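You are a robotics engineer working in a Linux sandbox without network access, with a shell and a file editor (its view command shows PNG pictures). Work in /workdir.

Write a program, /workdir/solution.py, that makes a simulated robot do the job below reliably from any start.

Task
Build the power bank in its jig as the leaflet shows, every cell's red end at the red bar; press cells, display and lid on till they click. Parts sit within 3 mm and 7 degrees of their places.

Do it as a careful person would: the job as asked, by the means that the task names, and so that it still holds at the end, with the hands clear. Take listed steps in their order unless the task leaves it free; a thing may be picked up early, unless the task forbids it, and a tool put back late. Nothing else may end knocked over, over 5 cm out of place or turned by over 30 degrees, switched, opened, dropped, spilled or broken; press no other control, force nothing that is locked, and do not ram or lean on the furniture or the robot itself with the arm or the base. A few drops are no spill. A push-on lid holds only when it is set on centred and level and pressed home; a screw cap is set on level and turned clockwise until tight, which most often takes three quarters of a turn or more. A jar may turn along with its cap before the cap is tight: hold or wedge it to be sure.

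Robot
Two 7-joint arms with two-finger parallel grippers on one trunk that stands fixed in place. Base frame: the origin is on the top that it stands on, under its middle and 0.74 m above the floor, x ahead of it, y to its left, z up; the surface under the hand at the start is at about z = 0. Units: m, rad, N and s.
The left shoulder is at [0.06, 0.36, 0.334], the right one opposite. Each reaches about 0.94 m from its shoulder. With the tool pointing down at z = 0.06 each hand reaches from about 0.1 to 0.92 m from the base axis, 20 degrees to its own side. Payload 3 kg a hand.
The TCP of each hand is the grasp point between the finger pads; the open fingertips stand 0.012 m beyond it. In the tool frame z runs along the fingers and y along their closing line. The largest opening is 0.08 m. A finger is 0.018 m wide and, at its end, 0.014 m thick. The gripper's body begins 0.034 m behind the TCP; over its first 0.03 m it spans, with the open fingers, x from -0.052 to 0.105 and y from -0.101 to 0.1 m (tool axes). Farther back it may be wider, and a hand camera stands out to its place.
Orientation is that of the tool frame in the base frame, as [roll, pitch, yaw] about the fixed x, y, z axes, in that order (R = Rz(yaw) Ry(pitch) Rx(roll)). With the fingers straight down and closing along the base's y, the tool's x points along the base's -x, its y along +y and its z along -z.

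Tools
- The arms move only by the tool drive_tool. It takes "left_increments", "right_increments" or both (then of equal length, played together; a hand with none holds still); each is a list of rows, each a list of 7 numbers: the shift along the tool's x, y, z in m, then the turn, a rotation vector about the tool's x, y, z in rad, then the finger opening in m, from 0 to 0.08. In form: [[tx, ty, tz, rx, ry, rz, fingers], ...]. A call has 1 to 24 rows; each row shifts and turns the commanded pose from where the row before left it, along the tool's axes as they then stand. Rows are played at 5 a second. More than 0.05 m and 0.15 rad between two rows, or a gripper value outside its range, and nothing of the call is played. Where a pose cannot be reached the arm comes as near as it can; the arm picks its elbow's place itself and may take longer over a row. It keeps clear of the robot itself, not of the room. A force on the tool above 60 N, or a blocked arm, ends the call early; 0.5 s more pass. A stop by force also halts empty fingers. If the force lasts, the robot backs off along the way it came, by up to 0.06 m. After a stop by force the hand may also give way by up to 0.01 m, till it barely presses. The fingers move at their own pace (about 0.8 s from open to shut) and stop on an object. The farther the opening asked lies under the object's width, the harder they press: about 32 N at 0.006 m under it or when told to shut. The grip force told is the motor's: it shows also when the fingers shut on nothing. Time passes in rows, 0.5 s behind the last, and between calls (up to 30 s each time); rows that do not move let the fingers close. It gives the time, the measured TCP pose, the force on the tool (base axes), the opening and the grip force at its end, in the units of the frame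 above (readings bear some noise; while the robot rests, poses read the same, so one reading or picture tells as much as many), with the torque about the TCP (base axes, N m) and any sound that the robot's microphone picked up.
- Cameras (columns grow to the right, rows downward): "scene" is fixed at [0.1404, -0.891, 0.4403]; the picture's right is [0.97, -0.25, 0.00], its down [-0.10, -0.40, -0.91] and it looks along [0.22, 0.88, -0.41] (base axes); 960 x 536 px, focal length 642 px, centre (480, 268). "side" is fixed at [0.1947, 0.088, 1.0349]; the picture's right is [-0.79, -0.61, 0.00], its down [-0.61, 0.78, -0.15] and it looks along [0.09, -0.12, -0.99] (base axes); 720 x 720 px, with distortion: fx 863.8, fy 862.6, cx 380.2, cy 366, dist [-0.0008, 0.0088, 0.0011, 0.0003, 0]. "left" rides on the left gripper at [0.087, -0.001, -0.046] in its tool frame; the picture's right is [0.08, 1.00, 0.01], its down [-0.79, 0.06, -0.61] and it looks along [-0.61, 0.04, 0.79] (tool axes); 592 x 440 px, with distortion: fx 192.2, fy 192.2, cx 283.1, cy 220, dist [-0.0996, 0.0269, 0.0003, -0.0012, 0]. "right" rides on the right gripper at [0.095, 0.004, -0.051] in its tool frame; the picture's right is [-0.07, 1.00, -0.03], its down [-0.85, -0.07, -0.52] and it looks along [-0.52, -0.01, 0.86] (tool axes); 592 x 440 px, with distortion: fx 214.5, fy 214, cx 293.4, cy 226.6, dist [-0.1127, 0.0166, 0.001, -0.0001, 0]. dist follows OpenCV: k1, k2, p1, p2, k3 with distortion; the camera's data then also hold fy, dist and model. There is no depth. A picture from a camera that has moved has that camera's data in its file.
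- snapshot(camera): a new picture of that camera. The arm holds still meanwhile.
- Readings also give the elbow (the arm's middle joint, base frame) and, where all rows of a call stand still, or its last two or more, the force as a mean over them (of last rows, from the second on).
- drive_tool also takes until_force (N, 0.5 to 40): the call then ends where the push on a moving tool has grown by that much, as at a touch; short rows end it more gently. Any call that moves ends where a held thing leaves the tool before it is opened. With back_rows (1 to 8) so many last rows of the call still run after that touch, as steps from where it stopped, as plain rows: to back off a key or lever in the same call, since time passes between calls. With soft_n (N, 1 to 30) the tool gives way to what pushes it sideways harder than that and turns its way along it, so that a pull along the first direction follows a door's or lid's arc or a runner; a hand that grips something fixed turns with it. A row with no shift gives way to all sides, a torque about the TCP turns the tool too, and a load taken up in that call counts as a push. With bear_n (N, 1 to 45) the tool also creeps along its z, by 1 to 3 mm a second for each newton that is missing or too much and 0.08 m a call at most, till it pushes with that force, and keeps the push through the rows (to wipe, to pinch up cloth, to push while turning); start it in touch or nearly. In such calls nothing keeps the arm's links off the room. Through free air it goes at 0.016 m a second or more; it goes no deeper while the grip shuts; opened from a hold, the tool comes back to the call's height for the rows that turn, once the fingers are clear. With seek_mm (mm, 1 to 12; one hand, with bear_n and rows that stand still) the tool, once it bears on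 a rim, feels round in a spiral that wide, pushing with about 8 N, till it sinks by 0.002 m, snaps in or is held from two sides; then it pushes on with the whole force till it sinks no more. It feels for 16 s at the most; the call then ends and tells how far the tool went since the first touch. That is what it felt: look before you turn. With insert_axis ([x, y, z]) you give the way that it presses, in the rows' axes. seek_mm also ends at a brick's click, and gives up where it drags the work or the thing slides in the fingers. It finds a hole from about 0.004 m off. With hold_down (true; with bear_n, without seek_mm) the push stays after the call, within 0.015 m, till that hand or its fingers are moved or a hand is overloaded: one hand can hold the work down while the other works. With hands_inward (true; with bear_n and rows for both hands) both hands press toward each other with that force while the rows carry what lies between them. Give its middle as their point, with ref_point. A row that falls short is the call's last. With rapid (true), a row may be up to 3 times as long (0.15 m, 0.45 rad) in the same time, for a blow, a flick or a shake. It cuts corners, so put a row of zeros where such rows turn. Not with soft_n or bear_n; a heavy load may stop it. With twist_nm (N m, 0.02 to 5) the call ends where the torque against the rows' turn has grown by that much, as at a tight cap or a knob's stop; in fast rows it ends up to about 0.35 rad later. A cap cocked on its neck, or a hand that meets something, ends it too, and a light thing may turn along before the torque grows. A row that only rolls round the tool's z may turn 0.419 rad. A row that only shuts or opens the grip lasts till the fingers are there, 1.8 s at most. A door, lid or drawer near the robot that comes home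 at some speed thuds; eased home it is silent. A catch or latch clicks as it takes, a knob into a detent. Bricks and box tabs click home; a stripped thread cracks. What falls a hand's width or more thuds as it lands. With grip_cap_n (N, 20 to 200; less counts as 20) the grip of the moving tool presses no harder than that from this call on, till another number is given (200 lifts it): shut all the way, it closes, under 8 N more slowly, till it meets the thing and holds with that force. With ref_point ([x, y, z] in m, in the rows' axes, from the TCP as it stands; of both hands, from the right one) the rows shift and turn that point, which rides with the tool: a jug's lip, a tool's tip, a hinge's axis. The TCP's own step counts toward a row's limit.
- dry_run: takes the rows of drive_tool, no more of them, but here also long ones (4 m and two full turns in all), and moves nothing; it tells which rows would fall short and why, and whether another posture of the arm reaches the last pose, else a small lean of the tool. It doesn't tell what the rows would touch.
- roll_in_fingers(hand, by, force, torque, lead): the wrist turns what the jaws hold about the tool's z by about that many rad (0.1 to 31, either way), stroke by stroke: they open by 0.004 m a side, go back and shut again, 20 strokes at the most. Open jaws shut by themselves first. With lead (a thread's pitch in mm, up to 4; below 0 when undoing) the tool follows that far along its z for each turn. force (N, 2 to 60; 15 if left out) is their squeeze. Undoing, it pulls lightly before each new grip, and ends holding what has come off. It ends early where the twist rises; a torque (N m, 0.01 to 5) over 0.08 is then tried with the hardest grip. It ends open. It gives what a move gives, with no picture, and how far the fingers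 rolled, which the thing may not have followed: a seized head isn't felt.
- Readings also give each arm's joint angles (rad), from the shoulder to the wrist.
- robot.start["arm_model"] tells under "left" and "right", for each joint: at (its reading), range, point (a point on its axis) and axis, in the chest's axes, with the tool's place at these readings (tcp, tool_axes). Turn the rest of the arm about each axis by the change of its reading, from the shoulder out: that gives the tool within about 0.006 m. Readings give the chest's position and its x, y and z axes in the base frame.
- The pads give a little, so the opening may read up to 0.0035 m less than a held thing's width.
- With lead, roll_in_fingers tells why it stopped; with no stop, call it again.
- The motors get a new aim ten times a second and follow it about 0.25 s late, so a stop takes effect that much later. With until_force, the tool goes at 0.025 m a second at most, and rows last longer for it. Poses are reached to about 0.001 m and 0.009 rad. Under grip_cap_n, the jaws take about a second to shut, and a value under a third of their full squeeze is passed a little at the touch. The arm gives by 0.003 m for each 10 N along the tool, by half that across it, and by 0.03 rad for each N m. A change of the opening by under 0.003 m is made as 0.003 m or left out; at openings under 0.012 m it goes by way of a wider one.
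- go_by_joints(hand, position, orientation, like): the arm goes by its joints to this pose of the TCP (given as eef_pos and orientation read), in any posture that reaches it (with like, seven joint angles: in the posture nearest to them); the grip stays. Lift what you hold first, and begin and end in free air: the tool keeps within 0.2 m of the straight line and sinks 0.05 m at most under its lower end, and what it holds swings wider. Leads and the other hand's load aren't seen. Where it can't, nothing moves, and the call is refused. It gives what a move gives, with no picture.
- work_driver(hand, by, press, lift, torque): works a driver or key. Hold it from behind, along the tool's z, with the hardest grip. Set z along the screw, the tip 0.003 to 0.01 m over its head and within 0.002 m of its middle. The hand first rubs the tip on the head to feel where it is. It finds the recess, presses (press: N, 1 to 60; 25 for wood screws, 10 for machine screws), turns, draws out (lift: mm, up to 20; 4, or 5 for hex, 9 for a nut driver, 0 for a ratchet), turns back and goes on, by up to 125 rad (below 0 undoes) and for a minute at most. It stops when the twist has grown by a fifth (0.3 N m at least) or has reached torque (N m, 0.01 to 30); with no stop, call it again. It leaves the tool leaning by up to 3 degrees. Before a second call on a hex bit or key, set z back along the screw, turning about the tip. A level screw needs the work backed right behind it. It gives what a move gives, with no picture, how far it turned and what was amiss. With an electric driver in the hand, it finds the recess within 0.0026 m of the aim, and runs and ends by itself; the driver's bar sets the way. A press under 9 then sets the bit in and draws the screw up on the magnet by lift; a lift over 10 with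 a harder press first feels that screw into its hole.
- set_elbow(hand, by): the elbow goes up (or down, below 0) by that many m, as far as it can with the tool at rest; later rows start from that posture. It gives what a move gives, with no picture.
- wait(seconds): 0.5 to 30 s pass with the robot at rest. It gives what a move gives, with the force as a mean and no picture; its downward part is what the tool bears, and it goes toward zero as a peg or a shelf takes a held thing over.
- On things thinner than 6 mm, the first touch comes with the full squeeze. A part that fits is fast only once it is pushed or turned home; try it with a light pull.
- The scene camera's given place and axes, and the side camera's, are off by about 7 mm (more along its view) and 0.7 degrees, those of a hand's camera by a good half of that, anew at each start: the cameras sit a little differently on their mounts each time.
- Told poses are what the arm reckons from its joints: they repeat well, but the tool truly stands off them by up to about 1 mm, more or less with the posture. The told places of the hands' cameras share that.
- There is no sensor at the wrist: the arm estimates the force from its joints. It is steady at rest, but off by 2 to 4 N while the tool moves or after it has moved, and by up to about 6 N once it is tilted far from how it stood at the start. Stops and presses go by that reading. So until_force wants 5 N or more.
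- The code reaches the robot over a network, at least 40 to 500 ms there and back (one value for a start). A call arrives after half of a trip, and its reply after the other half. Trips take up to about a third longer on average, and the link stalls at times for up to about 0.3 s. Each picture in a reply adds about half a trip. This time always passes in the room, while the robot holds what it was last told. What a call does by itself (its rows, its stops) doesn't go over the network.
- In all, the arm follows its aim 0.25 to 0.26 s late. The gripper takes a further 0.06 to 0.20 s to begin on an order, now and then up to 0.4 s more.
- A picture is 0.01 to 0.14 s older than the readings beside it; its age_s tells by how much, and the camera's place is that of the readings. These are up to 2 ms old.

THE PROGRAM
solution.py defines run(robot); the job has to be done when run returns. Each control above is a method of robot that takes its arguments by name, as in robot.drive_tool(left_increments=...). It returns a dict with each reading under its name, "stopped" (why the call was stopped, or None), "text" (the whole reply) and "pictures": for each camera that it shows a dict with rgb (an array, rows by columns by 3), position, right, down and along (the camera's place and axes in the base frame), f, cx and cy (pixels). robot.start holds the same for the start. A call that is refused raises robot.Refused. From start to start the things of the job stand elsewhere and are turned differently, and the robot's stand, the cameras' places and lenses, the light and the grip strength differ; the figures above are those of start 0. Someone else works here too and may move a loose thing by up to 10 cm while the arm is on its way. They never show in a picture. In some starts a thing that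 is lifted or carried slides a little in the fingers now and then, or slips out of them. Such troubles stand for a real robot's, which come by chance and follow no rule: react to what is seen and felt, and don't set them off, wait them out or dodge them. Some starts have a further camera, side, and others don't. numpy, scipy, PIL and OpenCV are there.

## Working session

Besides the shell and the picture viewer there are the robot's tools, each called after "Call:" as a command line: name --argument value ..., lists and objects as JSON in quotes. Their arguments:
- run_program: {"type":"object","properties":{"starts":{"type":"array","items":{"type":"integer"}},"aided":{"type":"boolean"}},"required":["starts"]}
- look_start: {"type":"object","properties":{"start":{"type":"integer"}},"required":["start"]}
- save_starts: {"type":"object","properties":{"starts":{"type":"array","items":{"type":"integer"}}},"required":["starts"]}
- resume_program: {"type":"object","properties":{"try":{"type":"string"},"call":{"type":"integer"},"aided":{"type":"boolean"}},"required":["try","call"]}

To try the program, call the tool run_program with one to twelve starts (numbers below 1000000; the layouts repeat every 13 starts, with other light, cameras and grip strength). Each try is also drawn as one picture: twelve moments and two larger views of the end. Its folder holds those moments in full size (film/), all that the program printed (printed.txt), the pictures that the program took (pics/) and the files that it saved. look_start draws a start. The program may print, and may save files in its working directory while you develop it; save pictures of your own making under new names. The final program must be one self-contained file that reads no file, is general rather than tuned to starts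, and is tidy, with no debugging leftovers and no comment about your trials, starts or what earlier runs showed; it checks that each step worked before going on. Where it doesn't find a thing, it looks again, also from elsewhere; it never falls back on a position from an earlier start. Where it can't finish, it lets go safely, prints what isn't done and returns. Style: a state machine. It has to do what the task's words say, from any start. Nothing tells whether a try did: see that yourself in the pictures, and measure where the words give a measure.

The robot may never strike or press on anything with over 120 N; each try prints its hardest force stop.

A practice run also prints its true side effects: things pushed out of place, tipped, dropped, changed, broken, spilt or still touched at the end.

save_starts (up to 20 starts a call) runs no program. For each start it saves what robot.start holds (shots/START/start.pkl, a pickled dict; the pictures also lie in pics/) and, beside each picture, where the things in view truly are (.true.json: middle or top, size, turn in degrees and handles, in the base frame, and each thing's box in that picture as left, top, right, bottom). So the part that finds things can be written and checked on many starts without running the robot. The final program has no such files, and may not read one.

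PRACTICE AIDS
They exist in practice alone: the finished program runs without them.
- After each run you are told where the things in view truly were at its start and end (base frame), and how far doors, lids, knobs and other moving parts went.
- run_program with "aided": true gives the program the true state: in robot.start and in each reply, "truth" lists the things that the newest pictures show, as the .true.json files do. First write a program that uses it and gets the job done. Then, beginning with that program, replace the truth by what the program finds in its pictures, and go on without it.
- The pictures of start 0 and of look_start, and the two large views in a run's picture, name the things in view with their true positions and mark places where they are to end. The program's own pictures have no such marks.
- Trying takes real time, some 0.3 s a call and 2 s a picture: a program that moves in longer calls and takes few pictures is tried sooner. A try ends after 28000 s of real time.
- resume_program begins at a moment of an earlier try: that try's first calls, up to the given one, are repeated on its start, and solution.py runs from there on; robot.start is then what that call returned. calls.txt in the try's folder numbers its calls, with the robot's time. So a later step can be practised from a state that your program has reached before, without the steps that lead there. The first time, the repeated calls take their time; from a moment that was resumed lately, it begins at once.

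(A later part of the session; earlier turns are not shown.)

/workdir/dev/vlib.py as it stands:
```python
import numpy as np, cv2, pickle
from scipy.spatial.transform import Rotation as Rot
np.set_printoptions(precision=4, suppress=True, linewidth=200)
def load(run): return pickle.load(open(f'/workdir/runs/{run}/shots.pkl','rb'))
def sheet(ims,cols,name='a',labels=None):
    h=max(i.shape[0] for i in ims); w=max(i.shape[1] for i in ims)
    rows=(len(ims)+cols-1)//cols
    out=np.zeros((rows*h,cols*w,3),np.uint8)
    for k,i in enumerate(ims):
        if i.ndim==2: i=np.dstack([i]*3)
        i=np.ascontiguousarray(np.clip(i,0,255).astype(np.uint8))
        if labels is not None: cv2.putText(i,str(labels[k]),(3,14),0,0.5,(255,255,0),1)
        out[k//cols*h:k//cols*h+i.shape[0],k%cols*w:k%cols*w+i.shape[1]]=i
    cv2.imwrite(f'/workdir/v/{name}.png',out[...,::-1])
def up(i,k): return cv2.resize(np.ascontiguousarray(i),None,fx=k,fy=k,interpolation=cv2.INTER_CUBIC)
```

Call:
run_program --starts '[172,173,174,176,189,191,203]'

```text
start 172: the program ran to its end; ended at 988 s after 731 calls; force stops 0; side effects: none; picture: runs/054_start172/film.png
truly, at the start (base frame, m): power bank shell middle [0.495, -0.02, 0.005], turned -89.0 degrees; red contact bar middle [0.504, 0.192, 0.006], turned -88.0 degrees; black contact bar middle [0.465, 0.19, 0.006], turned -88.0 degrees; power bank board middle [0.416, -0.187, 0.009], turned -88.0 degrees; port plate middle [0.288, -0.205, 0.008], turned 2.0 degrees; cell strap middle [0.346, -0.235, 0.006], turned -88.0 degrees; lamp reflector middle [0.204, -0.22, -0.001], turned 176.0 degrees; power button middle [0.346, -0.39, 0.0], turned -94.0 degrees; round cell middle [0.393, 0.24, 0.007],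 turned -88.0 degrees; round cell middle [0.395, 0.188, 0.007], turned -88.0 degrees; round cell middle [0.53, 0.125, 0.006], turned 160.0 degrees; round cell middle [0.2, 0.267, 0.003], turned 152.0 degrees; round cell middle [0.134, 0.081, 0.003], turned 13.0 degrees; round cell middle [0.324, 0.11, 0.007], turned 90.0 degrees; charge display middle [0.411, -0.145, 0.0], turned -85.0 degrees; power bank lid middle [0.499, -0.229, 0.019], turned -88.0 degrees
truly, at the end (base frame, m): power bank shell middle [0.335, -0.026, 0.013], turned -88.0 degrees; red contact bar middle [0.368, -0.001, 0.012], turned -88.0 degrees; black contact bar middle [0.3, -0.003, 0.012], turned -88.0 degrees; power bank board middle [0.337, -0.092, 0.015], turned -89.0 degrees; port plate middle [0.339, -0.115, 0.014], turned -88.0 degrees; cell strap middle [0.334, -0.001, 0.023], turned -88.0 degrees; lamp reflector middle [0.354, -0.102, 0.017], turned 82.0 degrees; power button middle [0.322, -0.081, 0.022], turned 26.0 degrees; round cell middle [0.333, 0.032, 0.012], turned -88.0 degrees; round cell middle [0.332, 0.054, 0.012], turned -88.0 degrees; round cell middle [0.336, -0.034, 0.012], turned -89.0 degrees; round cell middle [0.337, -0.056, 0.012], turned -89.0 degrees; round cell middle [0.334, 0.01, 0.012], turned -88.0 degrees; round cell middle [0.335, -0.012, 0.013], turned -88.0 degrees; charge display middle [0.345, -0.081, 0.017], turned -89.0 degrees; power bank lid middle [0.335, -0.026, 0.028], turned -88.0 degrees

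start 173: the program ran to its end; ended at 1042 s after 865 calls; force stops 0; side effects: none; picture: runs/054_start173/film.png
truly, at the start (base frame, m): power bank shell middle [0.461, -0.002, 0.002], turned -88.0 degrees; red contact bar middle [0.491, 0.217, 0.003], turned -91.0 degrees; black contact bar middle [0.449, 0.218, 0.003], turned -91.0 degrees; power bank board middle [0.375, -0.153, 0.007], turned -91.0 degrees; port plate middle [0.238, -0.165, 0.005], turned -1.0 degrees; cell strap middle [0.298, -0.2, 0.003], turned -91.0 degrees; lamp reflector middle [0.218, -0.211, 0.0], turned -79.0 degrees; power button middle [0.23, 0.073, -0.003], turned 102.0 degrees; round cell middle [0.427, 0.36, 0.0], turned -126.0 degrees; round cell middle [0.375, 0.22, 0.004], turned -91.0 degrees; round cell middle [0.374, 0.165, 0.004], turned -91.0 degrees; round cell middle [0.277, 0.347, -0.001], turned -131.0 degrees; round cell middle [0.269, 0.222, 0.004], turned -91.0 degrees; round cell middle [0.269, 0.167, 0.004], turned -91.0 degrees; charge display middle [0.144, -0.16, -0.005], turned 96.0 degrees; power bank lid middle [0.387, -0.334, 0.008], turned 14.0 degrees
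truly, at the end (base frame, m): power bank shell middle [0.303, 0.01, 0.01], turned -91.0 degrees; red contact bar middle [0.34, 0.034, 0.01], turned -91.0 degrees; black contact bar middle [0.267, 0.036, 0.009], turned -91.0 degrees; power bank board middle [0.301, -0.06, 0.013], turned -91.0 degrees; port plate middle [0.301, -0.085, 0.011], turned -91.0 degrees; cell strap middle [0.304, 0.035, 0.021], turned -91.0 degrees; lamp reflector middle [0.318, -0.071, 0.015], turned -170.0 degrees; power button middle [0.285, -0.048, 0.02], turned -150.0 degrees; round cell middle [0.304, 0.071, 0.01], turned -91.0 degrees; round cell middle [0.304, 0.048, 0.01], turned -91.0 degrees; round cell middle [0.304, 0.094, 0.01], turned -91.0 degrees; round cell middle [0.302, -0.023, 0.01], turned -91.0 degrees; round cell middle [0.303, 0.001, 0.01], turned 89.0 degrees; round cell middle [0.303, 0.024, 0.01], turned -92.0 degrees; charge display middle [0.31, -0.049, 0.015], turned 89.0 degrees; power bank lid middle [0.303, 0.01, 0.026], turned -91.0 degrees
Setback: the left arm was stopped: stopped in row 10 (left hand): the held thing left the tool; the commanded pose is now the measured one
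Setback: the shell sits askew
Setback: the left arm was stopped: stopped in row 4 (left hand): the held thing left the tool; the commanded pose is now the measured one

start 174: the program ran to its end; ended at 1175 s after 829 calls; force stops 0; side effects: none; picture: runs/054_start174/film.png
truly, at the start (base frame, m): power bank shell middle [0.447, 0.035, 0.003], turned -90.0 degrees; red contact bar middle [0.463, 0.232, 0.004], turned -89.0 degrees; black contact bar middle [0.425, 0.232, 0.004], turned -89.0 degrees; power bank board middle [0.369, -0.146, 0.008], turned -89.0 degrees; port plate middle [0.245, -0.16, 0.006], turned 1.0 degrees; cell strap middle [0.301, -0.19, 0.004], turned -89.0 degrees; lamp reflector middle [0.147, -0.118, -0.003], turned 91.0 degrees; power button middle [0.213, -0.077, -0.001], turned 84.0 degrees; round cell middle [0.318, 0.368, 0.001], turned 147.0 degrees; round cell middle [0.358, 0.231, 0.005], turned -89.0 degrees; round cell middle [0.338, 0.141, 0.003], turned -115.0 degrees; round cell middle [0.18, 0.263, 0.001], turned 60.0 degrees; round cell middle [0.066, 0.14, 0.001], turned -91.0 degrees; round cell middle [0.164, 0.041, 0.001], turned 68.0 degrees; charge display middle [0.368, -0.072, -0.003], turned -166.0 degrees; power bank lid middle [0.394, -0.323, 0.008], turned 145.0 degrees
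truly, at the end (base frame, m): power bank shell middle [0.293, 0.02, 0.011], turned -89.0 degrees; red contact bar middle [0.326, 0.043, 0.01], turned -89.0 degrees; black contact bar middle [0.261, 0.042, 0.01], turned -89.0 degrees; power bank board middle [0.295, -0.044, 0.013], turned -90.0 degrees; port plate middle [0.295, -0.067, 0.012], turned -89.0 degrees; cell strap middle [0.293, 0.043, 0.02], turned -89.0 degrees; lamp reflector middle [0.311, -0.054, 0.015], turned -159.0 degrees; power button middle [0.28, -0.033, 0.019], turned -23.0 degrees; round cell middle [0.294, 0.011, 0.01], turned -90.0 degrees; round cell middle [0.293, 0.075, 0.011], turned -89.0 degrees; round cell middle [0.292, 0.096, 0.01], turned -89.0 degrees; round cell middle [0.294, -0.01, 0.011], turned 92.0 degrees; round cell middle [0.293, 0.032, 0.01], turned -89.0 degrees; round cell middle [0.293, 0.054, 0.01], turned -89.0 degrees; charge display middle [0.303, -0.033, 0.015], turned -88.0 degrees; power bank lid middle [0.293, 0.02, 0.025], turned -89.0 degrees
Setback: the left hand has no clear way
Setback: the right hand has no clear way

start 176: the program ran to its end; ended at 1428 s after 1033 calls; force stops 1, the hardest at 78 N; side effects: none; picture: runs/054_start176/film.png
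truly, at the start (base frame, m): power bank shell middle [0.458, -0.008, 0.003], turned -104.0 degrees; red contact bar middle [0.491, 0.195, 0.004], turned -87.0 degrees; black contact bar middle [0.453, 0.194, 0.004], turned -87.0 degrees; power bank board middle [0.357, -0.197, 0.007], turned -84.0 degrees; port plate middle [0.236, -0.223, 0.006], turned 6.0 degrees; cell strap middle [0.294, -0.247, 0.004], turned -84.0 degrees; lamp reflector middle [0.249, -0.028, -0.003], turned 29.0 degrees; power button middle [0.203, -0.103, -0.001], turned 59.0 degrees; round cell middle [0.299, 0.299, 0.001], turned 114.0 degrees; round cell middle [0.386, 0.191, 0.005], turned -87.0 degrees; round cell middle [0.353, 0.11, 0.004], turned -54.0 degrees; round cell middle [0.181, 0.229, 0.001], turned 135.0 degrees; round cell middle [0.291, 0.187, 0.005], turned -87.0 degrees; round cell middle [0.195, 0.055, 0.001], turned -66.0 degrees; charge display middle [0.212, -0.371, -0.003], turned 118.0 degrees; power bank lid middle [0.439, -0.231, 0.016], turned -84.0 degrees
truly, at the end (base frame, m): power bank shell middle [0.328, -0.022, 0.011], turned -87.0 degrees; red contact bar middle [0.36, 0.001, 0.01], turned -87.0 degrees; black contact bar middle [0.295, -0.001, 0.01], turned -88.0 degrees; power bank board middle [0.332, -0.085, 0.013], turned -88.0 degrees; port plate middle [0.332, -0.108, 0.011], turned -87.0 degrees; cell strap middle [0.328, 0.002, 0.02], turned -87.0 degrees; lamp reflector middle [0.347, -0.095, 0.014], turned -29.0 degrees; power button middle [0.316, -0.076, 0.019], turned 156.0 degrees; round cell middle [0.329, -0.031, 0.01], turned -88.0 degrees; round cell middle [0.326, 0.032, 0.01], turned -87.0 degrees; round cell middle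 [0.325, 0.053, 0.01], turned 92.0 degrees; round cell middle [0.33, -0.052, 0.01], turned -86.0 degrees; round cell middle [0.327, 0.011, 0.01], turned -88.0 degrees; round cell middle [0.328, -0.01, 0.01], turned -88.0 degrees; charge display middle [0.339, -0.075, 0.015], turned -89.0 degrees; power bank lid middle [0.328, -0.022, 0.025], turned -88.0 degrees
Setback: the red bar is the other way round
Setback: the cell isn't where it was

start 189: the program ran to its end; ended at 935 s after 895 calls; force stops 0; side effects: none; picture: runs/054_start189/film.png
truly, at the start (base frame, m): power bank shell middle [0.458, -0.008, 0.003], turned -104.0 degrees; red contact bar middle [0.491, 0.195, 0.004], turned -87.0 degrees; black contact bar middle [0.453, 0.194, 0.004], turned -87.0 degrees; power bank board middle [0.357, -0.197, 0.007], turned -84.0 degrees; port plate middle [0.236, -0.223, 0.006], turned 6.0 degrees; cell strap middle [0.294, -0.247, 0.004], turned -84.0 degrees; lamp reflector middle [0.249, -0.028, -0.003], turned 29.0 degrees; power button middle [0.203, -0.103, -0.001], turned 59.0 degrees; round cell middle [0.299, 0.299, 0.001], turned 114.0 degrees; round cell middle [0.386, 0.191, 0.005], turned -87.0 degrees; round cell middle [0.353, 0.11, 0.004], turned -54.0 degrees; round cell middle [0.181, 0.229, 0.001], turned 135.0 degrees; round cell middle [0.291, 0.187, 0.005], turned -88.0 degrees; round cell middle [0.195, 0.055, 0.001], turned -66.0 degrees; charge display middle [0.212, -0.371, -0.003], turned 118.0 degrees; power bank lid middle [0.439, -0.231, 0.016], turned -84.0 degrees
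truly, at the end (base frame, m): power bank shell middle [0.328, -0.022, 0.011], turned -87.0 degrees; red contact bar middle [0.36, 0.002, 0.01], turned -88.0 degrees; black contact bar middle [0.295, 0.0, 0.01], turned -88.0 degrees; power bank board middle [0.331, -0.085, 0.013], turned -88.0 degrees; port plate middle [0.333, -0.107, 0.011], turned -88.0 degrees; cell strap middle [0.328, 0.001, 0.02], turned -87.0 degrees; lamp reflector middle [0.348, -0.094, 0.014], turned -50.0 degrees; power button middle [0.316, -0.075, 0.019], turned 132.0 degrees; round cell middle [0.329, -0.03, 0.01], turned -88.0 degrees; round cell middle [0.325, 0.054, 0.01], turned -87.0 degrees; round cell middle [0.326, 0.033, 0.01], turned -88.0 degrees; round cell middle [0.33, -0.051, 0.01], turned -87.0 degrees; round cell middle [0.327, 0.012, 0.01], turned -88.0 degrees; round cell middle [0.328, -0.009, 0.01], turned -88.0 degrees; charge display middle [0.338, -0.074, 0.015], turned -88.0 degrees; power bank lid middle [0.328, -0.022, 0.025], turned -88.0 degrees

start 191: the program ran to its end; ended at 948 s after 801 calls; force stops 0; side effects: none; picture: runs/054_start191/film.png
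truly, at the start (base frame, m): power bank shell middle [0.156, 0.014, 0.008], turned 102.0 degrees; red contact bar middle [0.447, 0.232, 0.009], turned -86.0 degrees; black contact bar middle [0.408, 0.229, 0.009], turned -86.0 degrees; power bank board middle [0.374, -0.151, 0.013], turned -86.0 degrees; port plate middle [0.249, -0.173, 0.011], turned 4.0 degrees; cell strap middle [0.308, -0.2, 0.009], turned -86.0 degrees; lamp reflector middle [0.4, -0.338, 0.002], turned -111.0 degrees; power button middle [0.392, 0.076, 0.004], turned 106.0 degrees; round cell middle [0.389, 0.372, 0.006], turned -42.0 degrees; round cell middle [0.34, 0.224, 0.01], turned -86.0 degrees; round cell middle [0.333, 0.152, 0.01], turned 96.0 degrees; round cell middle [0.278, 0.373, 0.006], turned -43.0 degrees; round cell middle [0.143, 0.2, 0.006], turned -167.0 degrees; round cell middle [0.247, 0.166, 0.01], turned -86.0 degrees; charge display middle [0.181, -0.285, 0.002], turned 130.0 degrees; power bank lid middle [0.459, -0.28, 0.017], turned 9.0 degrees
truly, at the end (base frame, m): power bank shell middle [0.288, 0.008, 0.016], turned -86.0 degrees; red contact bar middle [0.319, 0.033, 0.015], turned -86.0 degrees; black contact bar middle [0.253, 0.029, 0.015], turned -86.0 degrees; power bank board middle [0.293, -0.056, 0.019], turned -88.0 degrees; port plate middle [0.295, -0.079, 0.017], turned -86.0 degrees; cell strap middle [0.287, 0.033, 0.026], turned -86.0 degrees; lamp reflector middle [0.309, -0.066, 0.02], turned -119.0 degrees; power button middle [0.277, -0.046, 0.025], turned 69.0 degrees; round cell middle [0.282, 0.086, 0.016], turned -85.0 degrees; round cell middle [0.284, 0.064, 0.016], turned -85.0 degrees; round cell middle [0.289, 0.0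, 0.016], turned -86.0 degrees; round cell middle [0.287, 0.021, 0.016], turned -85.0 degrees; round cell middle [0.29, -0.022, 0.016], turned -85.0 degrees; round cell middle [0.285, 0.043, 0.016], turned -85.0 degrees; charge display middle [0.3, -0.045, 0.02], turned 94.0 degrees; power bank lid middle [0.288, 0.008, 0.031], turned -86.0 degrees

start 203: the program ran to its end; ended at 1026 s after 850 calls; force stops 0; side effects: none; picture: runs/054_start203/film.png
truly, at the start (base frame, m): power bank shell middle [0.457, -0.075, 0.008], turned -90.0 degrees; red contact bar middle [0.525, 0.123, 0.009], turned -95.0 degrees; black contact bar middle [0.483, 0.127, 0.009], turned -95.0 degrees; power bank board middle [0.383, -0.238, 0.013], turned -95.0 degrees; port plate middle [0.245, -0.24, 0.011], turned -5.0 degrees; cell strap middle [0.303, -0.279, 0.009], turned -95.0 degrees; lamp reflector middle [0.434, -0.415, 0.001], turned -93.0 degrees; power button middle [0.548, -0.295, 0.003], turned -126.0 degrees; round cell middle [0.431, 0.235, 0.008], turned 46.0 degrees; round cell middle [0.409, 0.134, 0.01], turned -95.0 degrees; round cell middle [0.404, 0.079, 0.01], turned -95.0 degrees; round cell middle [0.337, 0.289, 0.005], turned -75.0 degrees; round cell middle [0.123, 0.15, 0.005], turned 18.0 degrees; round cell middle [0.179, 0.074, 0.005], turned 17.0 degrees; power bank lid middle [0.26, -0.411, 0.014], turned -57.0 degrees; leaflet middle [0.643, 0.011, 0.129], turned -94.0 degrees
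truly, at the end (base frame, m): power bank shell middle [0.322, -0.07, 0.016], turned -95.0 degrees; red contact bar middle [0.361, -0.048, 0.015], turned -95.0 degrees; black contact bar middle [0.288, -0.042, 0.015], turned -95.0 degrees; power bank board middle [0.316, -0.139, 0.019], turned -95.0 degrees; port plate middle [0.314, -0.165, 0.017], turned -95.0 degrees; cell strap middle [0.325, -0.044, 0.027], turned -95.0 degrees; lamp reflector middle [0.333, -0.152, 0.021], turned -26.0 degrees; power button middle [0.301, -0.126, 0.026], turned -95.0 degrees; round cell middle [0.325, -0.032, 0.016], turned -95.0 degrees; round cell middle [0.327, -0.009, 0.016], turned -95.0 degrees; round cell middle [0.329, 0.014, 0.016], turned -95.0 degrees; round cell middle [0.321, -0.079, 0.016], turned -95.0 degrees; round cell middle [0.319, -0.102, 0.016], turned -95.0 degrees; round cell middle [0.323, -0.056, 0.016], turned -95.0 degrees; power bank lid middle [0.322, -0.07, 0.032], turned -95.0 degrees; phone battery middle [0.361, 0.505, 0.01], turned -95.0 degrees
```

```bash
cd /workdir; cd dev && cat t105.py; python t105.py 054 -8 172:335,-26 173:303,10 174:293,20 176:328,-22 189:328,-22 191:288,8 203:322,-70; cd ..; for s in 176 203; do echo == $s; cat runs/054_start$s/printed.txt; done; grep -n -i -E "force|stop" runs/054_start176/calls.txt | grep -v until_force | head; head -5 runs/054_start176/calls.txt
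```

```text
# pre-lid and final sheet for final-build runs: t105.py RUN start:x,y ...
import sys,glob,json,numpy as np,cv2
from vlib import sheet
def top(f,c,n=430,mm=125,z=20):
    j=json.load(open(f[:-3]+'json')); im=cv2.imread(f)[...,::-1]
    g=np.linspace(mm,-mm,n); P=np.stack(np.broadcast_arrays(c[0]+g[int(n*.2):int(n*.8),None],c[1]+g[None],z),-1)/1000
    R=np.array([j['right'],j['down'],j['along']]); q=(P-j['position'])@R.T
    K=np.array([[j['f'],0,j['cx']],[0,j['fy'],j['cy']],[0,0,1]])
    uv=cv2.projectPoints(q.reshape(-1,3),np.zeros(3),np.zeros(3),K,np.array(j['dist'],float))[0].reshape(*P.shape[:2],2).astype(np.float32)
    o=cv2.remap(np.ascontiguousarray(im),uv[...,0],uv[...,1],cv2.INTER_CUBIC)
    return np.clip(o*(240/max(1,np.percentile(o,99))),0,255).astype(np.uint8)
def score(o):
    o=o[40:110,50:300].astype(int); return round(((o[...,0]>1.8*o[...,1])&(o[...,0]>90)).any(0).mean(),1)
ims=[];L=[]
for a in sys.argv[3:]:
    k,c=a.split(':'); c=list(map(float,c.split(',')))
    F=sorted(glob.glob(f'/workdir/runs/{sys.argv[1]}_start{k}/pics/*.png'),key=lambda f:int(f.split('/')[-1].split('_')[0]))
    i=max(range(int(sys.argv[2]),int(sys.argv[2])-26,-1),key=lambda i:score(top(F[i],c))*(np.hypot(*(1000*np.array(json.load(open(F[i][:-3]+'json'))['position'][:2])-c))<125 and json.load(open(F[i][:-3]+'json'))['position'][2]>.125)); ims.append(top(F[i],c)); L.append(k+' '+F[i].split('/')[-1])
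print(sheet(ims,3,labels=L))
None
== 176
Setback: the red bar is the other way round
Setback: the cell isn't where it was
== 203
1 1.7 s drive_tool
2 3.5 s drive_tool
3 3.7 s dry_run
4 6.9 s drive_tool
5 7.2 s dry_run
```

View /workdir/v/a.png

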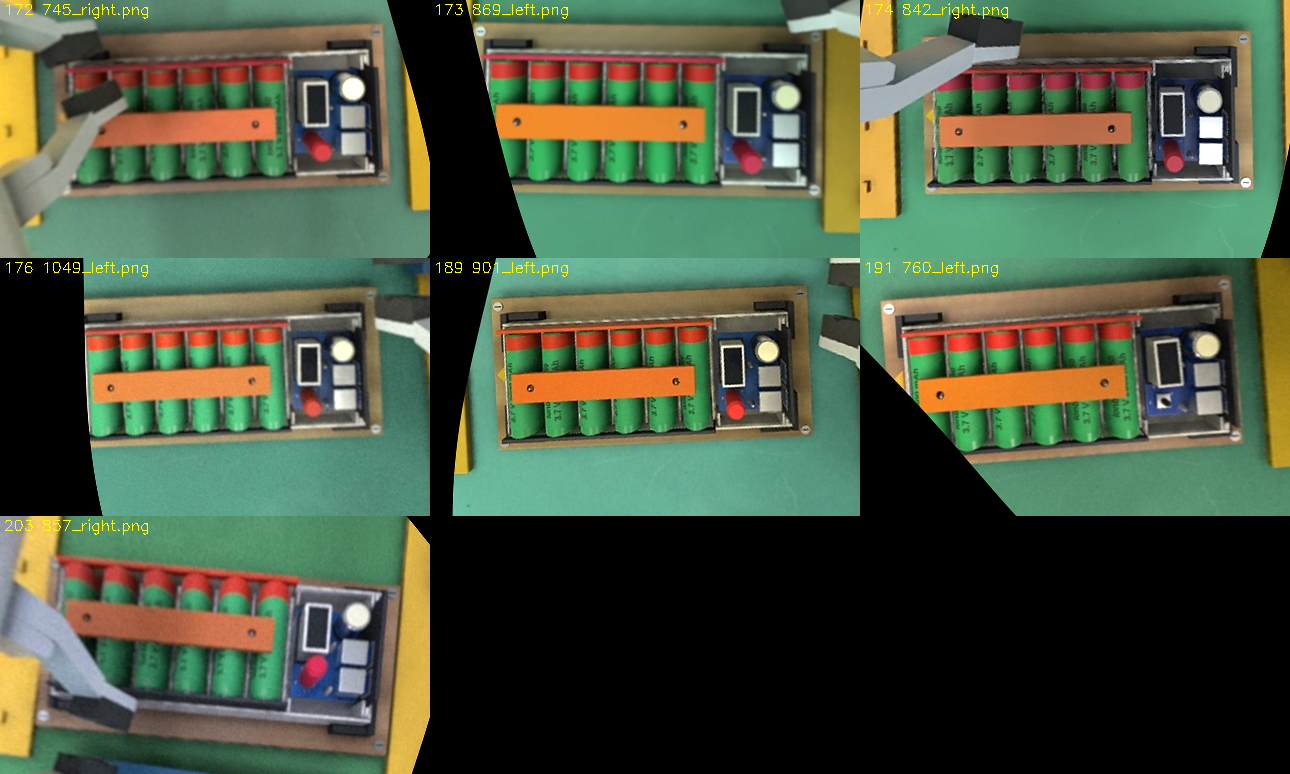

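```bash
cd /workdir && ls runs/054_start176; awk '{print $4}' runs/054_start176/calls.txt | sort | uniq -c; grep -v -E "^[0-9]+ [0-9.]+ s [a-z_]+$" runs/054_start176/calls.txt | head; sed -n 1840,2510p solution.py
```

```text
calls.txt
film
film.png
pics
printed.txt
solution.py
    486 drive_tool
    266 dry_run
     76 go_by_joints
    205 snapshot
OVERVIEW_HEIGHT = 260
HEIGHTS = (70, 140, 230, 330)   # at which a hand may cross the bench
NEAR = np.array([0.1, 0.1, 0.1, 3])     # poses whose columns differ by less count as one
# Where a part is tried in its seat, one place after another.
PECKS = [(0, 0), (0, -0.7), (0, 0.7), (0.7, 0), (-0.7, 0), (0.7, -0.7), (-0.7, 0.7), (0.7, 0.7), (-0.7, -0.7),
         (0, -1.6), (0, 1.6), (1.6, 0), (-1.6, 0)]
HOVER = 7       # how far short of a part the fingertips stop for a last look
STAND_OFF = 100     # from where a hand comes straight at a part that the other one holds
FIRMEST = 46    # N
PATIENCE = 40   # fresh starts and setbacks that one step may take


def squared(hold, grip, scale):
    """A part's pose in tool axes once the pads have turned it square and pushed it to the middle."""
    across = hold[:3, :3] @ grip.across
    pivot = carry(hold, scale * np.array(grip.at) + 3 * grip.side)
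    return pose(pivot * (1, 0, 1), turn_between(across, np.sign(across[1]) * Y)) @ pose(-pivot) @ hold


def nearest_same(kind, target, to):
    """Of the poses that leave a part as it is at the target, the one that is turned least from another."""
    if kind in ("cell", *ROUND):
        axis = 1 if kind == "cell" else 2
        return nudged(to, np.r_[target[:3, 3] - to[:3, 3], turn_between(to[:3, axis], target[:3, axis])])
    return min((target @ same for same in SAME.get(kind, SPINS[:1])), key=lambda T: np.linalg.norm(difference(T, to)[3:]))


class Job:
    """The state machine: each state is a method that returns the next one."""

    def __init__(self, robot):
        self.robot = robot
        self.arms = [Arm(robot, name) for name in ("right", "left")]
        self.bench = Bench(self.arms)
        self.steps = list(STEPS)
        self.part = self.move = self.hold = self.aside = self.lost = None
        self.effort = self.pecks = self.presses = self.mishaps = self.repeats = 0
        self.felt_home = self.looked_under = False
        self.tried, self.missed = [], []
        self.watched = {}   # for each built part that may come out again: its step, and the jig's pictures from before it

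    def run(self):
        state = self.start
        while state:
            try:
                state = state()
            except (Setback, self.robot.Refused, ValueError, IndexError) as trouble:
                print(f"Setback: {trouble}")
                self.effort += 1
                last = state in (self.give_up, self.finish)
                state = None if last else self.recover if self.effort < PATIENCE else self.give_up

    # Getting about

    def arc(self, start, goal, height, outward):
        """Stops from one pose to another at some height: straight up and across, or out along the fingers and round."""
        legs = []
        for end in (start, goal):
            away = -end[:3, 2] if outward and end[2, 2] < -0.3 else Z
            free = pose(away / away[2] * max(0, self.bench.level + HEIGHTS[0] - end[2, 3])) @ end
            ahead = np.clip(440 - backed(free, WRIST_BACK)[0, 3], 0, outward)
            legs.append([end, free, pose((ahead, 0, max(0, self.bench.level + height - free[2, 3]))) @ free])
        return legs[0][1:] + legs[1][::-1]

    def room_for(self, arm):
        """A function that tells how clear of everything the hand and what it holds are at a pose."""
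        points = hand_points(arm.opening)
        held = self.part if self.hold is not None and arm is self.arm else None
        if held:
            points = np.r_[points, carry(self.hold, skin(held.scale * held.shape.solids, 8))]
        hands = [hand_at(other.aim, other.gap) for other in self.arms if other is not arm]
        return lambda tool: self.bench.clearance(carry(tool, points), held, hands)

    def clear_arcs(self, arm, start, goal):
        """The lowest arc of each kind that is clear of everything, the least cramped first."""
        def cramp(outward):
            stops = self.arc(start, goal, HEIGHTS[0], outward)
            return round(arm.cramp(stops[:1] + arm.between(stops[0], stops[1:-1], 60, 0.5)) / 5)

        room = self.room_for(arm)
        for outward in sorted((0, 170, 70), key=cramp):
            for height in HEIGHTS:
                stops = self.arc(start, goal, height, outward)
                needed = np.clip(room(stops[0]), min(0, room(start)), 9) - 1
                if all(room(tool) > needed for tool in [stops[0], *arm.between(stops[0], stops[1:-1], 30, 0.25)]):
                    yield stops
                    break

    def way(self, arm, goal, move=None):
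        """Stops that take the hand to a pose from which it can go on with a move; None if there are none."""
        for stops in self.clear_arcs(arm, arm.aim, goal):
            onwards = ([move.pick, *rest] for rest in self.clear_arcs(arm, move.pick, move.place)) if move else [()]
            if any(arm.reaches(*stops, *onward) for onward in onwards):
                return stops
        return None

    def go(self, goal, arm=None, **options):
        arm = arm or self.arm
        if not (stops := self.way(arm, goal)):
            self.unwind(arm)
        if not (stops := stops or self.way(arm, goal)):
            raise Setback(f"the {arm.name} hand has no clear way")
        arm.travel(*stops[:-1], *arm.between(stops[-2], [goal], 8)[-5:], stride=45 if self.hold is None else 30, **options)
        if np.linalg.norm(difference(arm.pose, goal) * (1, 1, 1, 100, 100, 100)) > 2.5:
            arm.aim = arm.pose
            arm.drive(goal, **options)

    def park(self, arm):
        place = tool_pose((370, 460 * arm.side, 380), -arm.side * np.pi / 2)
        if np.linalg.norm(difference(arm.aim, place)) > 5:
            if arm.twisted:
                self.unwind(arm)
            self.go(place, arm)

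    def unwind(self, arm):
        """Brings an arm back to its plain posture, by its joints, once the hand has risen clear."""
        room = self.room_for(arm)
        for _ in range(16):
            clear = all(room(arm.tool_at(joints)) > 8 for joints in arm.back_to_plain(0.05))
            if clear and arm.take_postures(arm.back_to_plain(0.2)[1:]):
                return
            arm.feel(pose(25 * unit((330, 200 * arm.side, 450) - arm.aim[:3, 3])) @ arm.aim, until_force=2 * TOUCH)

    def use(self, arm):
        self.park(self.arms[arm is self.arms[0]])
        self.arm = arm
        if arm.twisted:
            self.unwind(arm)

    def look_from(self, eye, yaw, pitch, target=None):
        """A picture from a place, or from as near to it as the hand gets with the target in sight."""
        arm = self.arm
        inward = unit((300 * X - eye) * (1, 1, 0))
        ways = itertools.product((pitch, 0.6), (0, 50, 120), (0, 40, 80, 140, 220), (0, 0.8, -0.8, 1.6, -1.6))
        tools = [arm.eye_at(eye + higher * Z + aside * inward, yaw + turn, lean) for lean, higher, aside, turn in ways]
        for tool in sorted(tools, key=lambda tool: target is not None and not arm.sees(tool, target)):
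            if arm.strain(tool) < 1 and not arm.cramped(tool) and self.bench.clearance(carry(tool, hand_points(WIDEST))) > 8:
                if stops := self.way(arm, tool):
                    arm.travel(*stops, rest=1)
                    return arm.look()
        raise Setback("no place to look from")

    def look_round(self, place, yaw):
        """Pictures of a place from both sides."""
        side = carry(pose(turn=yaw * Z), 70 * Y)
        eyes = [np.r_[place[:2], self.bench.level + 145] + way * side for way in (1, -1)]
        eyes.sort(key=lambda eye: np.linalg.norm(eye - self.arm.aim[:3, 3]))
        return [self.look_from(eye, yaw, 0.4, place) for eye in eyes]

    def look_over(self, place, radius, height, pitch):
        """Pictures of a place from four sides, by the nearer hand."""
        self.use(max(self.arms, key=lambda arm: arm.side * place[1] + 100 * (arm is self.arm)))
        return [self.look_from(place + (*aside, height), self.arm.easy_yaw(place), pitch, place) for aside in circle(radius)[::3]]

    # What the states share

    @property
    def step(self):
        return self.steps[0]

    @property
    def base(self):
        return next(thing for thing in self.bench.parts if thing.kind == self.step.base)

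    @property
    def seat(self):
        if self.aside is not None:
            return self.aside
        return self.base.pose @ pose(self.bench.scale * np.array(self.step.at))

    @property
    def seated_tool(self):
        """The tool's pose when the part that it holds is in its seat."""
        return nearest_same(self.part.kind, self.seat, self.move.place @ self.hold) @ inverse(self.hold)

    @property
    def yaw(self):
        return self.arm.coordinates(self.arm.aim)[6]

    def overview(self, arm):
        """Pictures of the arm's half of the bench, from other places at each new attempt."""
        self.use(arm)
        shift = np.r_[circle(30)[5 * self.effort % 12], -40] if self.bench.jig else 0
        return [self.look_from(np.array([x, y * arm.side, OVERVIEW_HEIGHT]) + shift, yaw * arm.side, pitch)
                for x, y, yaw, pitch in OVERVIEW]

    def refit_assembly(self, views):
        """The shell has some play in the jig and takes the other parts along; the board has some of its own."""
        for thing in self.bench.built:
            if thing.kind in ("shell", "board"):
                before = thing.pose
                fit(thing, views, stiffness((0.3, 0.3, 0.01), (1e-4, 1e-4, 0.005)), others=self.bench.parts, reaches=(2, 1.5, 1.5))
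                for other in self.bench.built[1:] if thing.kind == "shell" else ():
                    other.pose = thing.pose @ inverse(before) @ other.pose

    def sight(self, part, views, span):
        """Fits a resting part to fresh pictures. Tells whether they bear it out, the newest too if it can tell."""
        others, expected, rated = self.bench.parts, part.pose, []
        for reach, count in ((span, 5), (3.5 * span, 10)):
            part.pose = expected
            slide(part, views, lattice((reach, count), (reach, count), (span / 2, 1), (0, 0), (0, 0), (span / 80, 1)), others)
            if span > 1:
                fit(part, views, stiffness((3, 3, 3), (0.1, 0.1, 0.1)), others=others, reaches=(3, 2))
                slide_lengthwise(part, views, others)
            fit(part, views, stiffness((3, 3, 3), (0.1, 0.1, 0.1)), others=others, reaches=(3, 2, 1.5))
            settle(part, views, others)
            newest, shown = agreement(part, views[-1:], others)
            rated.append((min(agreement(part, views, others)[0], 2 * newest if shown > 8 else 1), part.pose))
            if rated[0][0] > 0.65:
                break
        share, part.pose = rated[-1] if rated[-1][0] > rated[0][0] + 0.1 else rated[0]
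        part.pose = self.bench.rested(part)
        return share > 0.4

    def mind_ends(self, views):
        part = self.part
        if part.kind in ROUND and ends_mistaken(part, views):
            part.pose = part.turned(np.pi * X).pose
            part.shape = (SHAPES if part.upright else FALLEN_SHAPES)[part.kind]
            raise Setback(f"the {part.kind} is the other way up")
        if part.kind in TWO_WAYS and not part.fallen and sides_mistaken(part, views, self.bench.parts):
            part.pose = part.turned(np.pi * Z).pose
            raise Setback(f"the {part.kind} is the other way round")

    def trace(self, lost, views, within):
        """Adds a lost part to the loose ones, if the pictures show it and a close look bears that out."""
        bench = self.bench
        for _ in range(3):
            found = bench.missing(lost.kind) and bench.find_stray(lost, views, within)
            if not found:
                return
            if sure := bench.find_stray(found, self.look_over(found.middle, 55, 105, 0.1), 25):
                return bench.loose.append(sure)
            bench.doubted += [found] * STRIKES

    def off_seat(self, part):
        """How far a part's corners are from their places, sideways and upward."""
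        off = part.corners() - part.at(nearest_same(part.kind, self.seat, part.pose)).corners()
        return np.linalg.norm(off[:, :2], axis=1).max(), off[:, 2].max()

    def in_seat(self, part):
        sideways, upward = self.off_seat(part)
        return sideways < 2.5 and upward < (9 if part.kind == "cell" else 3.5 if part.kind in PRESSES else 2.2)

    def moves(self, part):
        if part.fallen and self.aside is None:
            return rescues(self.bench, self.arms, part, self.seat)
        return moves(self.bench, self.arms, part, self.seat, LEANS if self.aside is None else ROUGH_LEANS)

    def went_wrong(self, move):
        """Whether a move has been tried, or the fingers have missed twice from much the same places."""
        misses = sum(abs(move.pick[:3, 1] @ old[:3, 1]) > 0.95 and np.linalg.norm((move.pick - old) @ (0, 0, TIP, 1)) < 6
                     for old in self.missed)
        return misses > 1 or any(move.arm is old.arm and np.allclose(move.pick / NEAR, old.pick / NEAR, atol=1) for old in self.tried)

    def choose_move(self, choices):
        """Picks the best of these ways to move the part that hasn't just gone wrong. Tells whether there is one."""
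        for move in choices:
            if not self.went_wrong(move):
                self.use(move.arm)
                if self.way(move.arm, backed(move.pick, bite(self.part, move.grip) + HOVER), move):
                    self.move = move
                    self.tried.append(move)
                    return True
        return False

    def measure_hold(self):
        """Looks at the part in the fingers. A small one counts as slid only once it has touched too soon."""
        if not self.holding():
            raise Setback(f"the {self.part.kind} isn't in the fingers")
        view = self.arm.look()
        steady, slid = (self.part.at(view.tool @ self.hold) for _ in range(2))
        axes, lever = view.tool[:3, :3], slid.pose[:3, 3] - carry(view.tool, (TIP - 3) * Z)
        fit(steady, [view], stiffness((0.4, 0.3, 0.01), (1e-4, 1e-4, 0.01), axes), reaches=(1.5, 1.5))
        slide(slid, [view], np.array([np.r_[np.cross(turn * axes[:, 1], lever) - (down + 2) * Z, turn * axes[:, 1]]
                                      for down, turn in lattice((6, 12), (min(0.2, 10 / slid.radius), 8))]))
        fit(slid, [view], stiffness((0.4, 0.3, 1), (1e-4, 0.03, 0.01), axes), reaches=(2, 1.5, 1.5))
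        least = 0.25 if slid.radius > 90 else 0.45 if self.pecks else 1
        plain = agreement(slid, [view])[0] > max(agreement(steady, [view])[0] + 0.2, least)
        self.part.pose = (slid if plain else steady).pose
        self.hold = inverse(view.tool) @ self.part.pose

    def holding(self):
        return self.hold is not None and self.arm.grips(self.width)

    @property
    def width(self):
< truncated lines 299-390 >
...brate_by_edges([thing for thing in bench.parts if thing.kind in ("jig", "shell", "lid", "board")], views, rigs)
        bench.measure()
        for thing in bench.parts:
            thing.pose = levelled(thing)
        return self.next_step

    def next_step(self):
        bench, self.aside, self.felt_home = self.bench, None, False
        self.effort += 1
        if not self.steps or self.effort > PATIENCE:
            return self.give_up if self.steps else self.finish
        wanted = [thing for thing in bench.loose if thing.kind == self.step.kind]
        if self.lost or not wanted:
            return self.search if self.lost else self.search_widely
        for self.part in filter(self.in_seat, wanted):
            if self.presses < 2:
                return self.check
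        for self.part in bench.in_the_way(wanted[0].at(self.seat)):
            if self.part not in wanted:
                return self.make_room
            wanted = [self.part]
        for self.part in sorted(wanted, key=lambda thing: next((move.cost for move in self.moves(thing)), 99)):
            if self.choose_move(self.moves(self.part)):
                return self.approach
        return self.make_room

    def make_room(self):
        """Lays a part that is in the way or hard to grip on a free place; else a thing that crowds it; else drags it out."""
        bench, wanted, seat = self.bench, self.part, self.seat

        def suits(thing):
            tools = [(move.arm, thing.pose @ inverse(self.part.pose) @ move.pick) for move in picks]
            reached = any(arm.strain(tool) < 0.7 and bench.clearance(carry(tool, HAND_SKIN)) > 1 for arm, tool in tools)
            onward = rescues(bench, self.arms, thing, seat) if thing.fallen else moves(bench, self.arms, thing, seat, LEANS[:3])
            return reached and (thing.kind != self.step.kind or thing.leans or any(onward))

        gaps = {thing: thing.distances(wanted.corners()).min() for thing in bench.loose if thing is wanted or not topples(thing)}
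        for self.part in sorted(gaps, key=lambda thing: (topples(thing), thing is not wanted, gaps[thing])):
            picks = gaps[self.part] < 35 and list(itertools.islice(moves(bench, self.arms, self.part, None, ROUGH_LEANS), 10))
            for self.aside in itertools.islice(bench.free_places(self.part, suits), 6 if picks else 0):
                if self.choose_move(self.moves(self.part)):
                    return self.approach
        self.part, self.aside = wanted, None
        if not topples(wanted) and self.choose_move(drags(bench, self.arms, wanted)):
            return self.approach
        self.tried, self.missed, self.presses = [], [], 0
        raise self.lose("lies where no hand gets at it")

    def search(self):
        """Looks for a lost part round the place where it was last seen."""
        bench, lost, self.lost = self.bench, self.lost, None
        views = self.look_over(np.r_[lost.middle[:2], bench.level], 75, 200, 0.4)
        bench.forget_moved(views)
        self.trace(lost, views, 190)
        bench.find_parts(Plan(views, bench.level + 10))
        return self.search_widely if bench.missing(self.step.kind) else self.next_step

    def search_widely(self):
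        """Looks for a missing part all over the bench. One that hasn't been seen at all may lie under the lid."""
        bench, kind = self.bench, self.step.kind
        bench.plan = Plan([view for arm in self.arms for view in self.overview(arm)], bench.level + 10)
        bench.loose = [thing for thing in bench.loose if agreement(thing, bench.plan.views, bench.parts)[0] > 0.25]
        bench.find_parts(bench.plan)
        lid = next((thing for thing in bench.loose if thing.kind == "lid" and not self.looked_under), None)
        seen = self.part is not None and self.part.kind == kind
        if seen or not lid:
            self.trace(self.part if seen else Thing(kind, raised(self.seat, 50), bench.scale), bench.plan.views, np.inf)
        if any(thing.kind == kind for thing in bench.loose):
            return self.next_step
        if lid:
            self.part = lid
            return self.make_room
        bench.doubted, bench.earlier, self.looked_under = [], [], False
        raise Setback(f"no {kind} is in sight")

    def approach(self):
        arm, part, planned = self.arm, self.part, self.part.pose

        def confirmed_pick(span):
            expected = part.at(part.pose)
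            if not self.sight(part, views, span):
                self.bench.doubted += [expected] * 2
                raise self.lose()
            return nearest_same(part.kind, part.pose, planned) @ inverse(planned) @ self.move.pick

        back = bite(part, self.move.grip) + HOVER
        try:
            views = self.look_round(part.middle, arm.coordinates(self.move.pick)[6])
            self.go(backed(confirmed_pick(4), back), opening=opening_for(self.move.grip, part.scale), rest=2)
        except Setback:
            if arm.bumped:
                self.bench.doubted += [part.at(planned)] * 2
                self.lose()
            raise
        if not self.width:
            return self.drag
        views.append(arm.look())
        self.move = self.move._replace(pick=confirmed_pick(1))
        self.mind_ends(views)
        arm.home_in(backed(self.move.pick, back - 3), [TIP * Z], 0.8)
        return self.grasp

    def drag(self):
        arm, move = self.arm, self.move
        arm.feel(raised(arm.aim, -10), stride=1.5, until_force=TOUCH)
        pressed = raised(arm.aim, -2)
        arm.feel(pressed, pose(difference(move.place, pressed)[:3] * (1, 1, 0)) @ pressed, stride=3, until_force=4 * TOUCH)
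        arm.drive(raised(arm.aim, 20), stride=5)
        self.lose()
        return self.next_step

    def grasp(self):
        arm, part, move = self.arm, self.part, self.move
        depth = bite(part, move.grip)
        self.missed.append(move.pick)
        arm.feel(backed(move.pick, min(0, depth - 2)), stride=min(3, depth + 0.5), until_force=TOUCH + 2)
        if np.linalg.norm(difference(arm.pose, move.pick)[:3]) > 2:
            if arm.bumped:
                raise self.lose("has something beside it that the fingers met")
            raise Setback(f"the {arm.name} arm doesn't get to its place")
        arm.drive(opening=0, rest=2)
        tool = arm.look().tool
        self.hold = squared(nearest_same(part.kind, inverse(tool) @ part.pose, move.hold), move.grip, part.scale)
        if not self.holding():
            raise Setback(f"the fingers didn't close on the {part.kind}")
        self.missed.pop()
        self.pecks = self.presses = self.mishaps = 0
        arm.drive(raised(arm.aim, 16), stride=4)
        return self.bring

    def bring(self):
        if self.part.fallen and self.aside is None:
            return self.hand_over
        self.go(raised(self.seated_tool, self.step.entry + 15 if self.aside is None else 20), rest=1)
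        self.measure_hold()
        return self.insert if self.aside is None else self.lay_aside

    def hand_over(self):
        """A part that had fallen over is held out to the other hand, which takes it by its top."""
        giver, part = self.arm, self.part
        taker = leaver = self.arms[giver is self.arms[0]]
        self.go(self.move.place, rest=2)
        self.measure_hold()
        try:
            for move in takeovers(self.bench, taker, part, self.seat, self.move._replace(place=giver.pose)):
                if (stops := self.way(taker, backed(move.pick, STAND_OFF))) and taker.reaches(*stops, move.pick):
                    self.hold = self.take_over(move, hand_at(giver.pose, giver.gap))
                    self.arm, self.move, part.shape, leaver = taker, move, SHAPES[part.kind], giver
                    return self.bring
            raise Setback(f"the other hand doesn't get at the {part.kind}")
        finally:
            leaver.feel(opening=leaver.gap + 3 * LET_GO, rest=2)
            leaver.feel(backed(leaver.aim, 10), backed(leaver.aim, STAND_OFF), stride=15)
            self.park(leaver)

    def lay_aside(self):
        """Sets the part down. A tiny one may cling to a pad."""
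        self.arm.drive(raised(self.seated_tool, 6), stride=5)
        self.arm.feel(raised(self.seated_tool, -3), stride=1, until_force=TOUCH)
        self.let_go(wipe=self.part.radius < 20)
        if self.part.fallen or topples(self.part):
            self.lose()
        elif self.part.kind == "lid" and self.bench.missing(self.step.kind):
            self.lost, self.looked_under = Thing(self.step.kind, self.move.pick @ self.move.hold, self.bench.scale), True
        return self.next_step

    def insert(self):
        """Lowers the part till it touches. If that is too soon, it is lifted and tried a little to one side."""
        arm, part, step = self.arm, self.part, self.step
        tool = pose(self.seat[:3, :2] @ PECKS[self.pecks % len(PECKS)]) @ raised(self.seated_tool, self.move.drop)
        depth = max(step.entry * part.scale - self.move.drop, 0) + 1.5
        over = raised(tool, depth)
        arm.home_in(over, part.at(self.hold).corners(), 0.4)
        for force in (TOUCH, 2 * TOUCH):
            arm.feel(raised(arm.aim, tool[2, 3] - force / TOUCH - arm.aim[2, 3]), stride=1.5, rest=1, until_force=force)
            left = arm.pose[2, 3] - tool[2, 3]
            if left < step.slack or left < 0.55 * depth and (self.pecks > 8 or self.clicked):
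                if part.kind == "cell" and self.move.grip.across @ Y:   # fingers that sink beside the bars lift them out
                    arm.drive(raised(arm.aim, arm.pose[2, 3] + 1.2 - arm.aim[2, 3]))
                self.let_go()
                part.pose, self.felt_home = nearest_same(part.kind, self.seat, part.pose), left < 2.5
                return self.press if part.kind in PRESSES else self.check
            if left > 0.55 * depth:
                break
        arm.drive(raised(arm.aim, over[2, 3] - arm.aim[2, 3]), stride=3)
        self.pecks += 1
        if self.pecks % 5 == 0:
            raise Setback(f"the {part.kind} doesn't go in")
        return self.bring

    def press(self):
        """Presses the part till it clicks, if it rests no higher than one that is set on well."""
        arm, part = self.arm, self.part
        self.presses += 1
        for at, gap in PRESSES[part.kind]:
            tool = min((tool_pose(carry(self.seat, part.scale * np.array(at)) + TIP * Z, heading(way * self.seat[:3, 0]))
                        for way in (1, -1)), key=lambda tool: abs(arm.coordinates(tool)[6] - self.yaw) + 9 * (arm.strain(tool) > 1))
            arm.drive(opening=gap, rest=1)
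            self.go(raised(tool, 14))
            touched = arm.feel(raised(tool, -5), stride=2, until_force=TOUCH)
            if touched and self.in_seat(part.at(raised(self.seat, arm.pose[2, 3] - tool[2, 3] - 1))):
                self.bear_down()
            left = arm.pose[2, 3] - tool[2, 3]
            arm.drive(raised(tool, max(left, 9)), raised(tool, 25), stride=7)
            self.felt_home = -2.5 < left < 2.8 and (self.clicked or self.presses > 1 and left < 0.5)
            if self.felt_home and left < 1.3:
                break
        return self.check

    def check(self):
        """Sees whether the part sits in its place. One that was felt to go home needs less proof."""
        part, bench = self.part, self.bench
        self.use(self.arm)
        views = self.look_round((self.seat[:3, 3] + bench.jig.middle) / 2, self.yaw)
        self.refit_assembly(views)
        part.pose = seat = nearest_same(part.kind, self.seat, part.pose)
        fit(part, views, stiffness((0.5, 0.5, 0.3), (0.01, 0.01, 0.01)), others=bench.parts, reaches=(2, 1.5, 1.5))
        share, sunk = agreement(part, views, bench.parts)[0], part.kind in ("cell", "port plate")
        if not self.felt_home or share < (0.15 if sunk else SURE):
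            seen = self.sight(nearby := part.at(raised(seat, 3)), views, 6)
            if share < 0.55 or agreement(nearby, views, bench.parts)[0] > share + 0.1:
                part.pose = nearby.pose
                if not seen:
                    raise self.lose()
        if not self.in_seat(part):
            raise self.lose("sits askew")
        if self.effort > 1:
            self.mind_ends(views)
        if part.kind in PRESSES and not self.felt_home:
            return self.press if self.presses < 2 else self.next_step
        has_play = part.kind in ("shell", "board")
        part.pose = pose((*part.pose[:2, 3], seat[2, 3]), heading(part.pose[:3, 0]) * Z) if has_play else seat
        bench.loose.remove(part)
        bench.built.append(part)
        if not (has_play or part.kind in PRESSES or gone(part, views, bench.parts)):
            self.watched[part] = self.step, bench.earlier
        bench.earlier = views
        self.steps.pop(0)
        self.effort, self.presses, self.tried, self.missed = 0, 0, [], []
        for arm in self.arms:
            arm.clicked = False
        return self.review

    def review(self):
        """Parts that don't click in may be knocked out by a later step. Their own step is then done again."""
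        bench = self.bench
        for part in self.watched:
            if gone(part, bench.earlier, bench.parts) and gone(part, self.look_over(part.middle, 40, 125, 0.3), bench.parts):
                step, bench.earlier = self.watched.pop(part)
                bench.built.remove(part)
                self.steps.insert(0, step)
                self.repeats += 1
                self.part, self.effort = part, 4 * self.repeats
                raise self.lose("has come out of its seat")
        return self.next_step

    def recover(self):
        """Gets clear after a setback and finds the state to go on from."""
        arm = self.arm
        if self.hold is not None and not self.holding():
            self.let_go()
            if self.aside is None and self.off_seat(self.part)[0] < 8:
                return self.check
            self.lose()
        arm.feel(raised(arm.aim, 20), stride=5)
        if not self.way(arm, arm.tool_at(PLAIN_POSTURE)):
            self.unwind(arm)
        self.use(arm)
        if self.hold is None:
            return self.next_step if self.bench.loose or self.bench.built else self.survey
        if self.aside is None and self.pecks:
            self.refit_assembly(self.look_round(self.bench.jig.middle, self.yaw))
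        self.mishaps += 1
        if self.mishaps % 3 == 0 and not topples(self.part):
            self.choose_aside()
        return self.bring

    def give_up(self):
        print("Not done:", ", ".join(step.kind for step in self.steps))
        if self.holding():
            if self.choose_aside():
                self.go(raised(self.seated_tool, 20))
            self.arm.feel(raised(self.arm.aim, self.bench.level + TIP - self.arm.aim[2, 3]), stride=1.5, until_force=TOUCH)
            self.let_go()
        return self.finish

    def finish(self):
        self.park(self.arm)


def run(robot):
    Job(robot).run()
```

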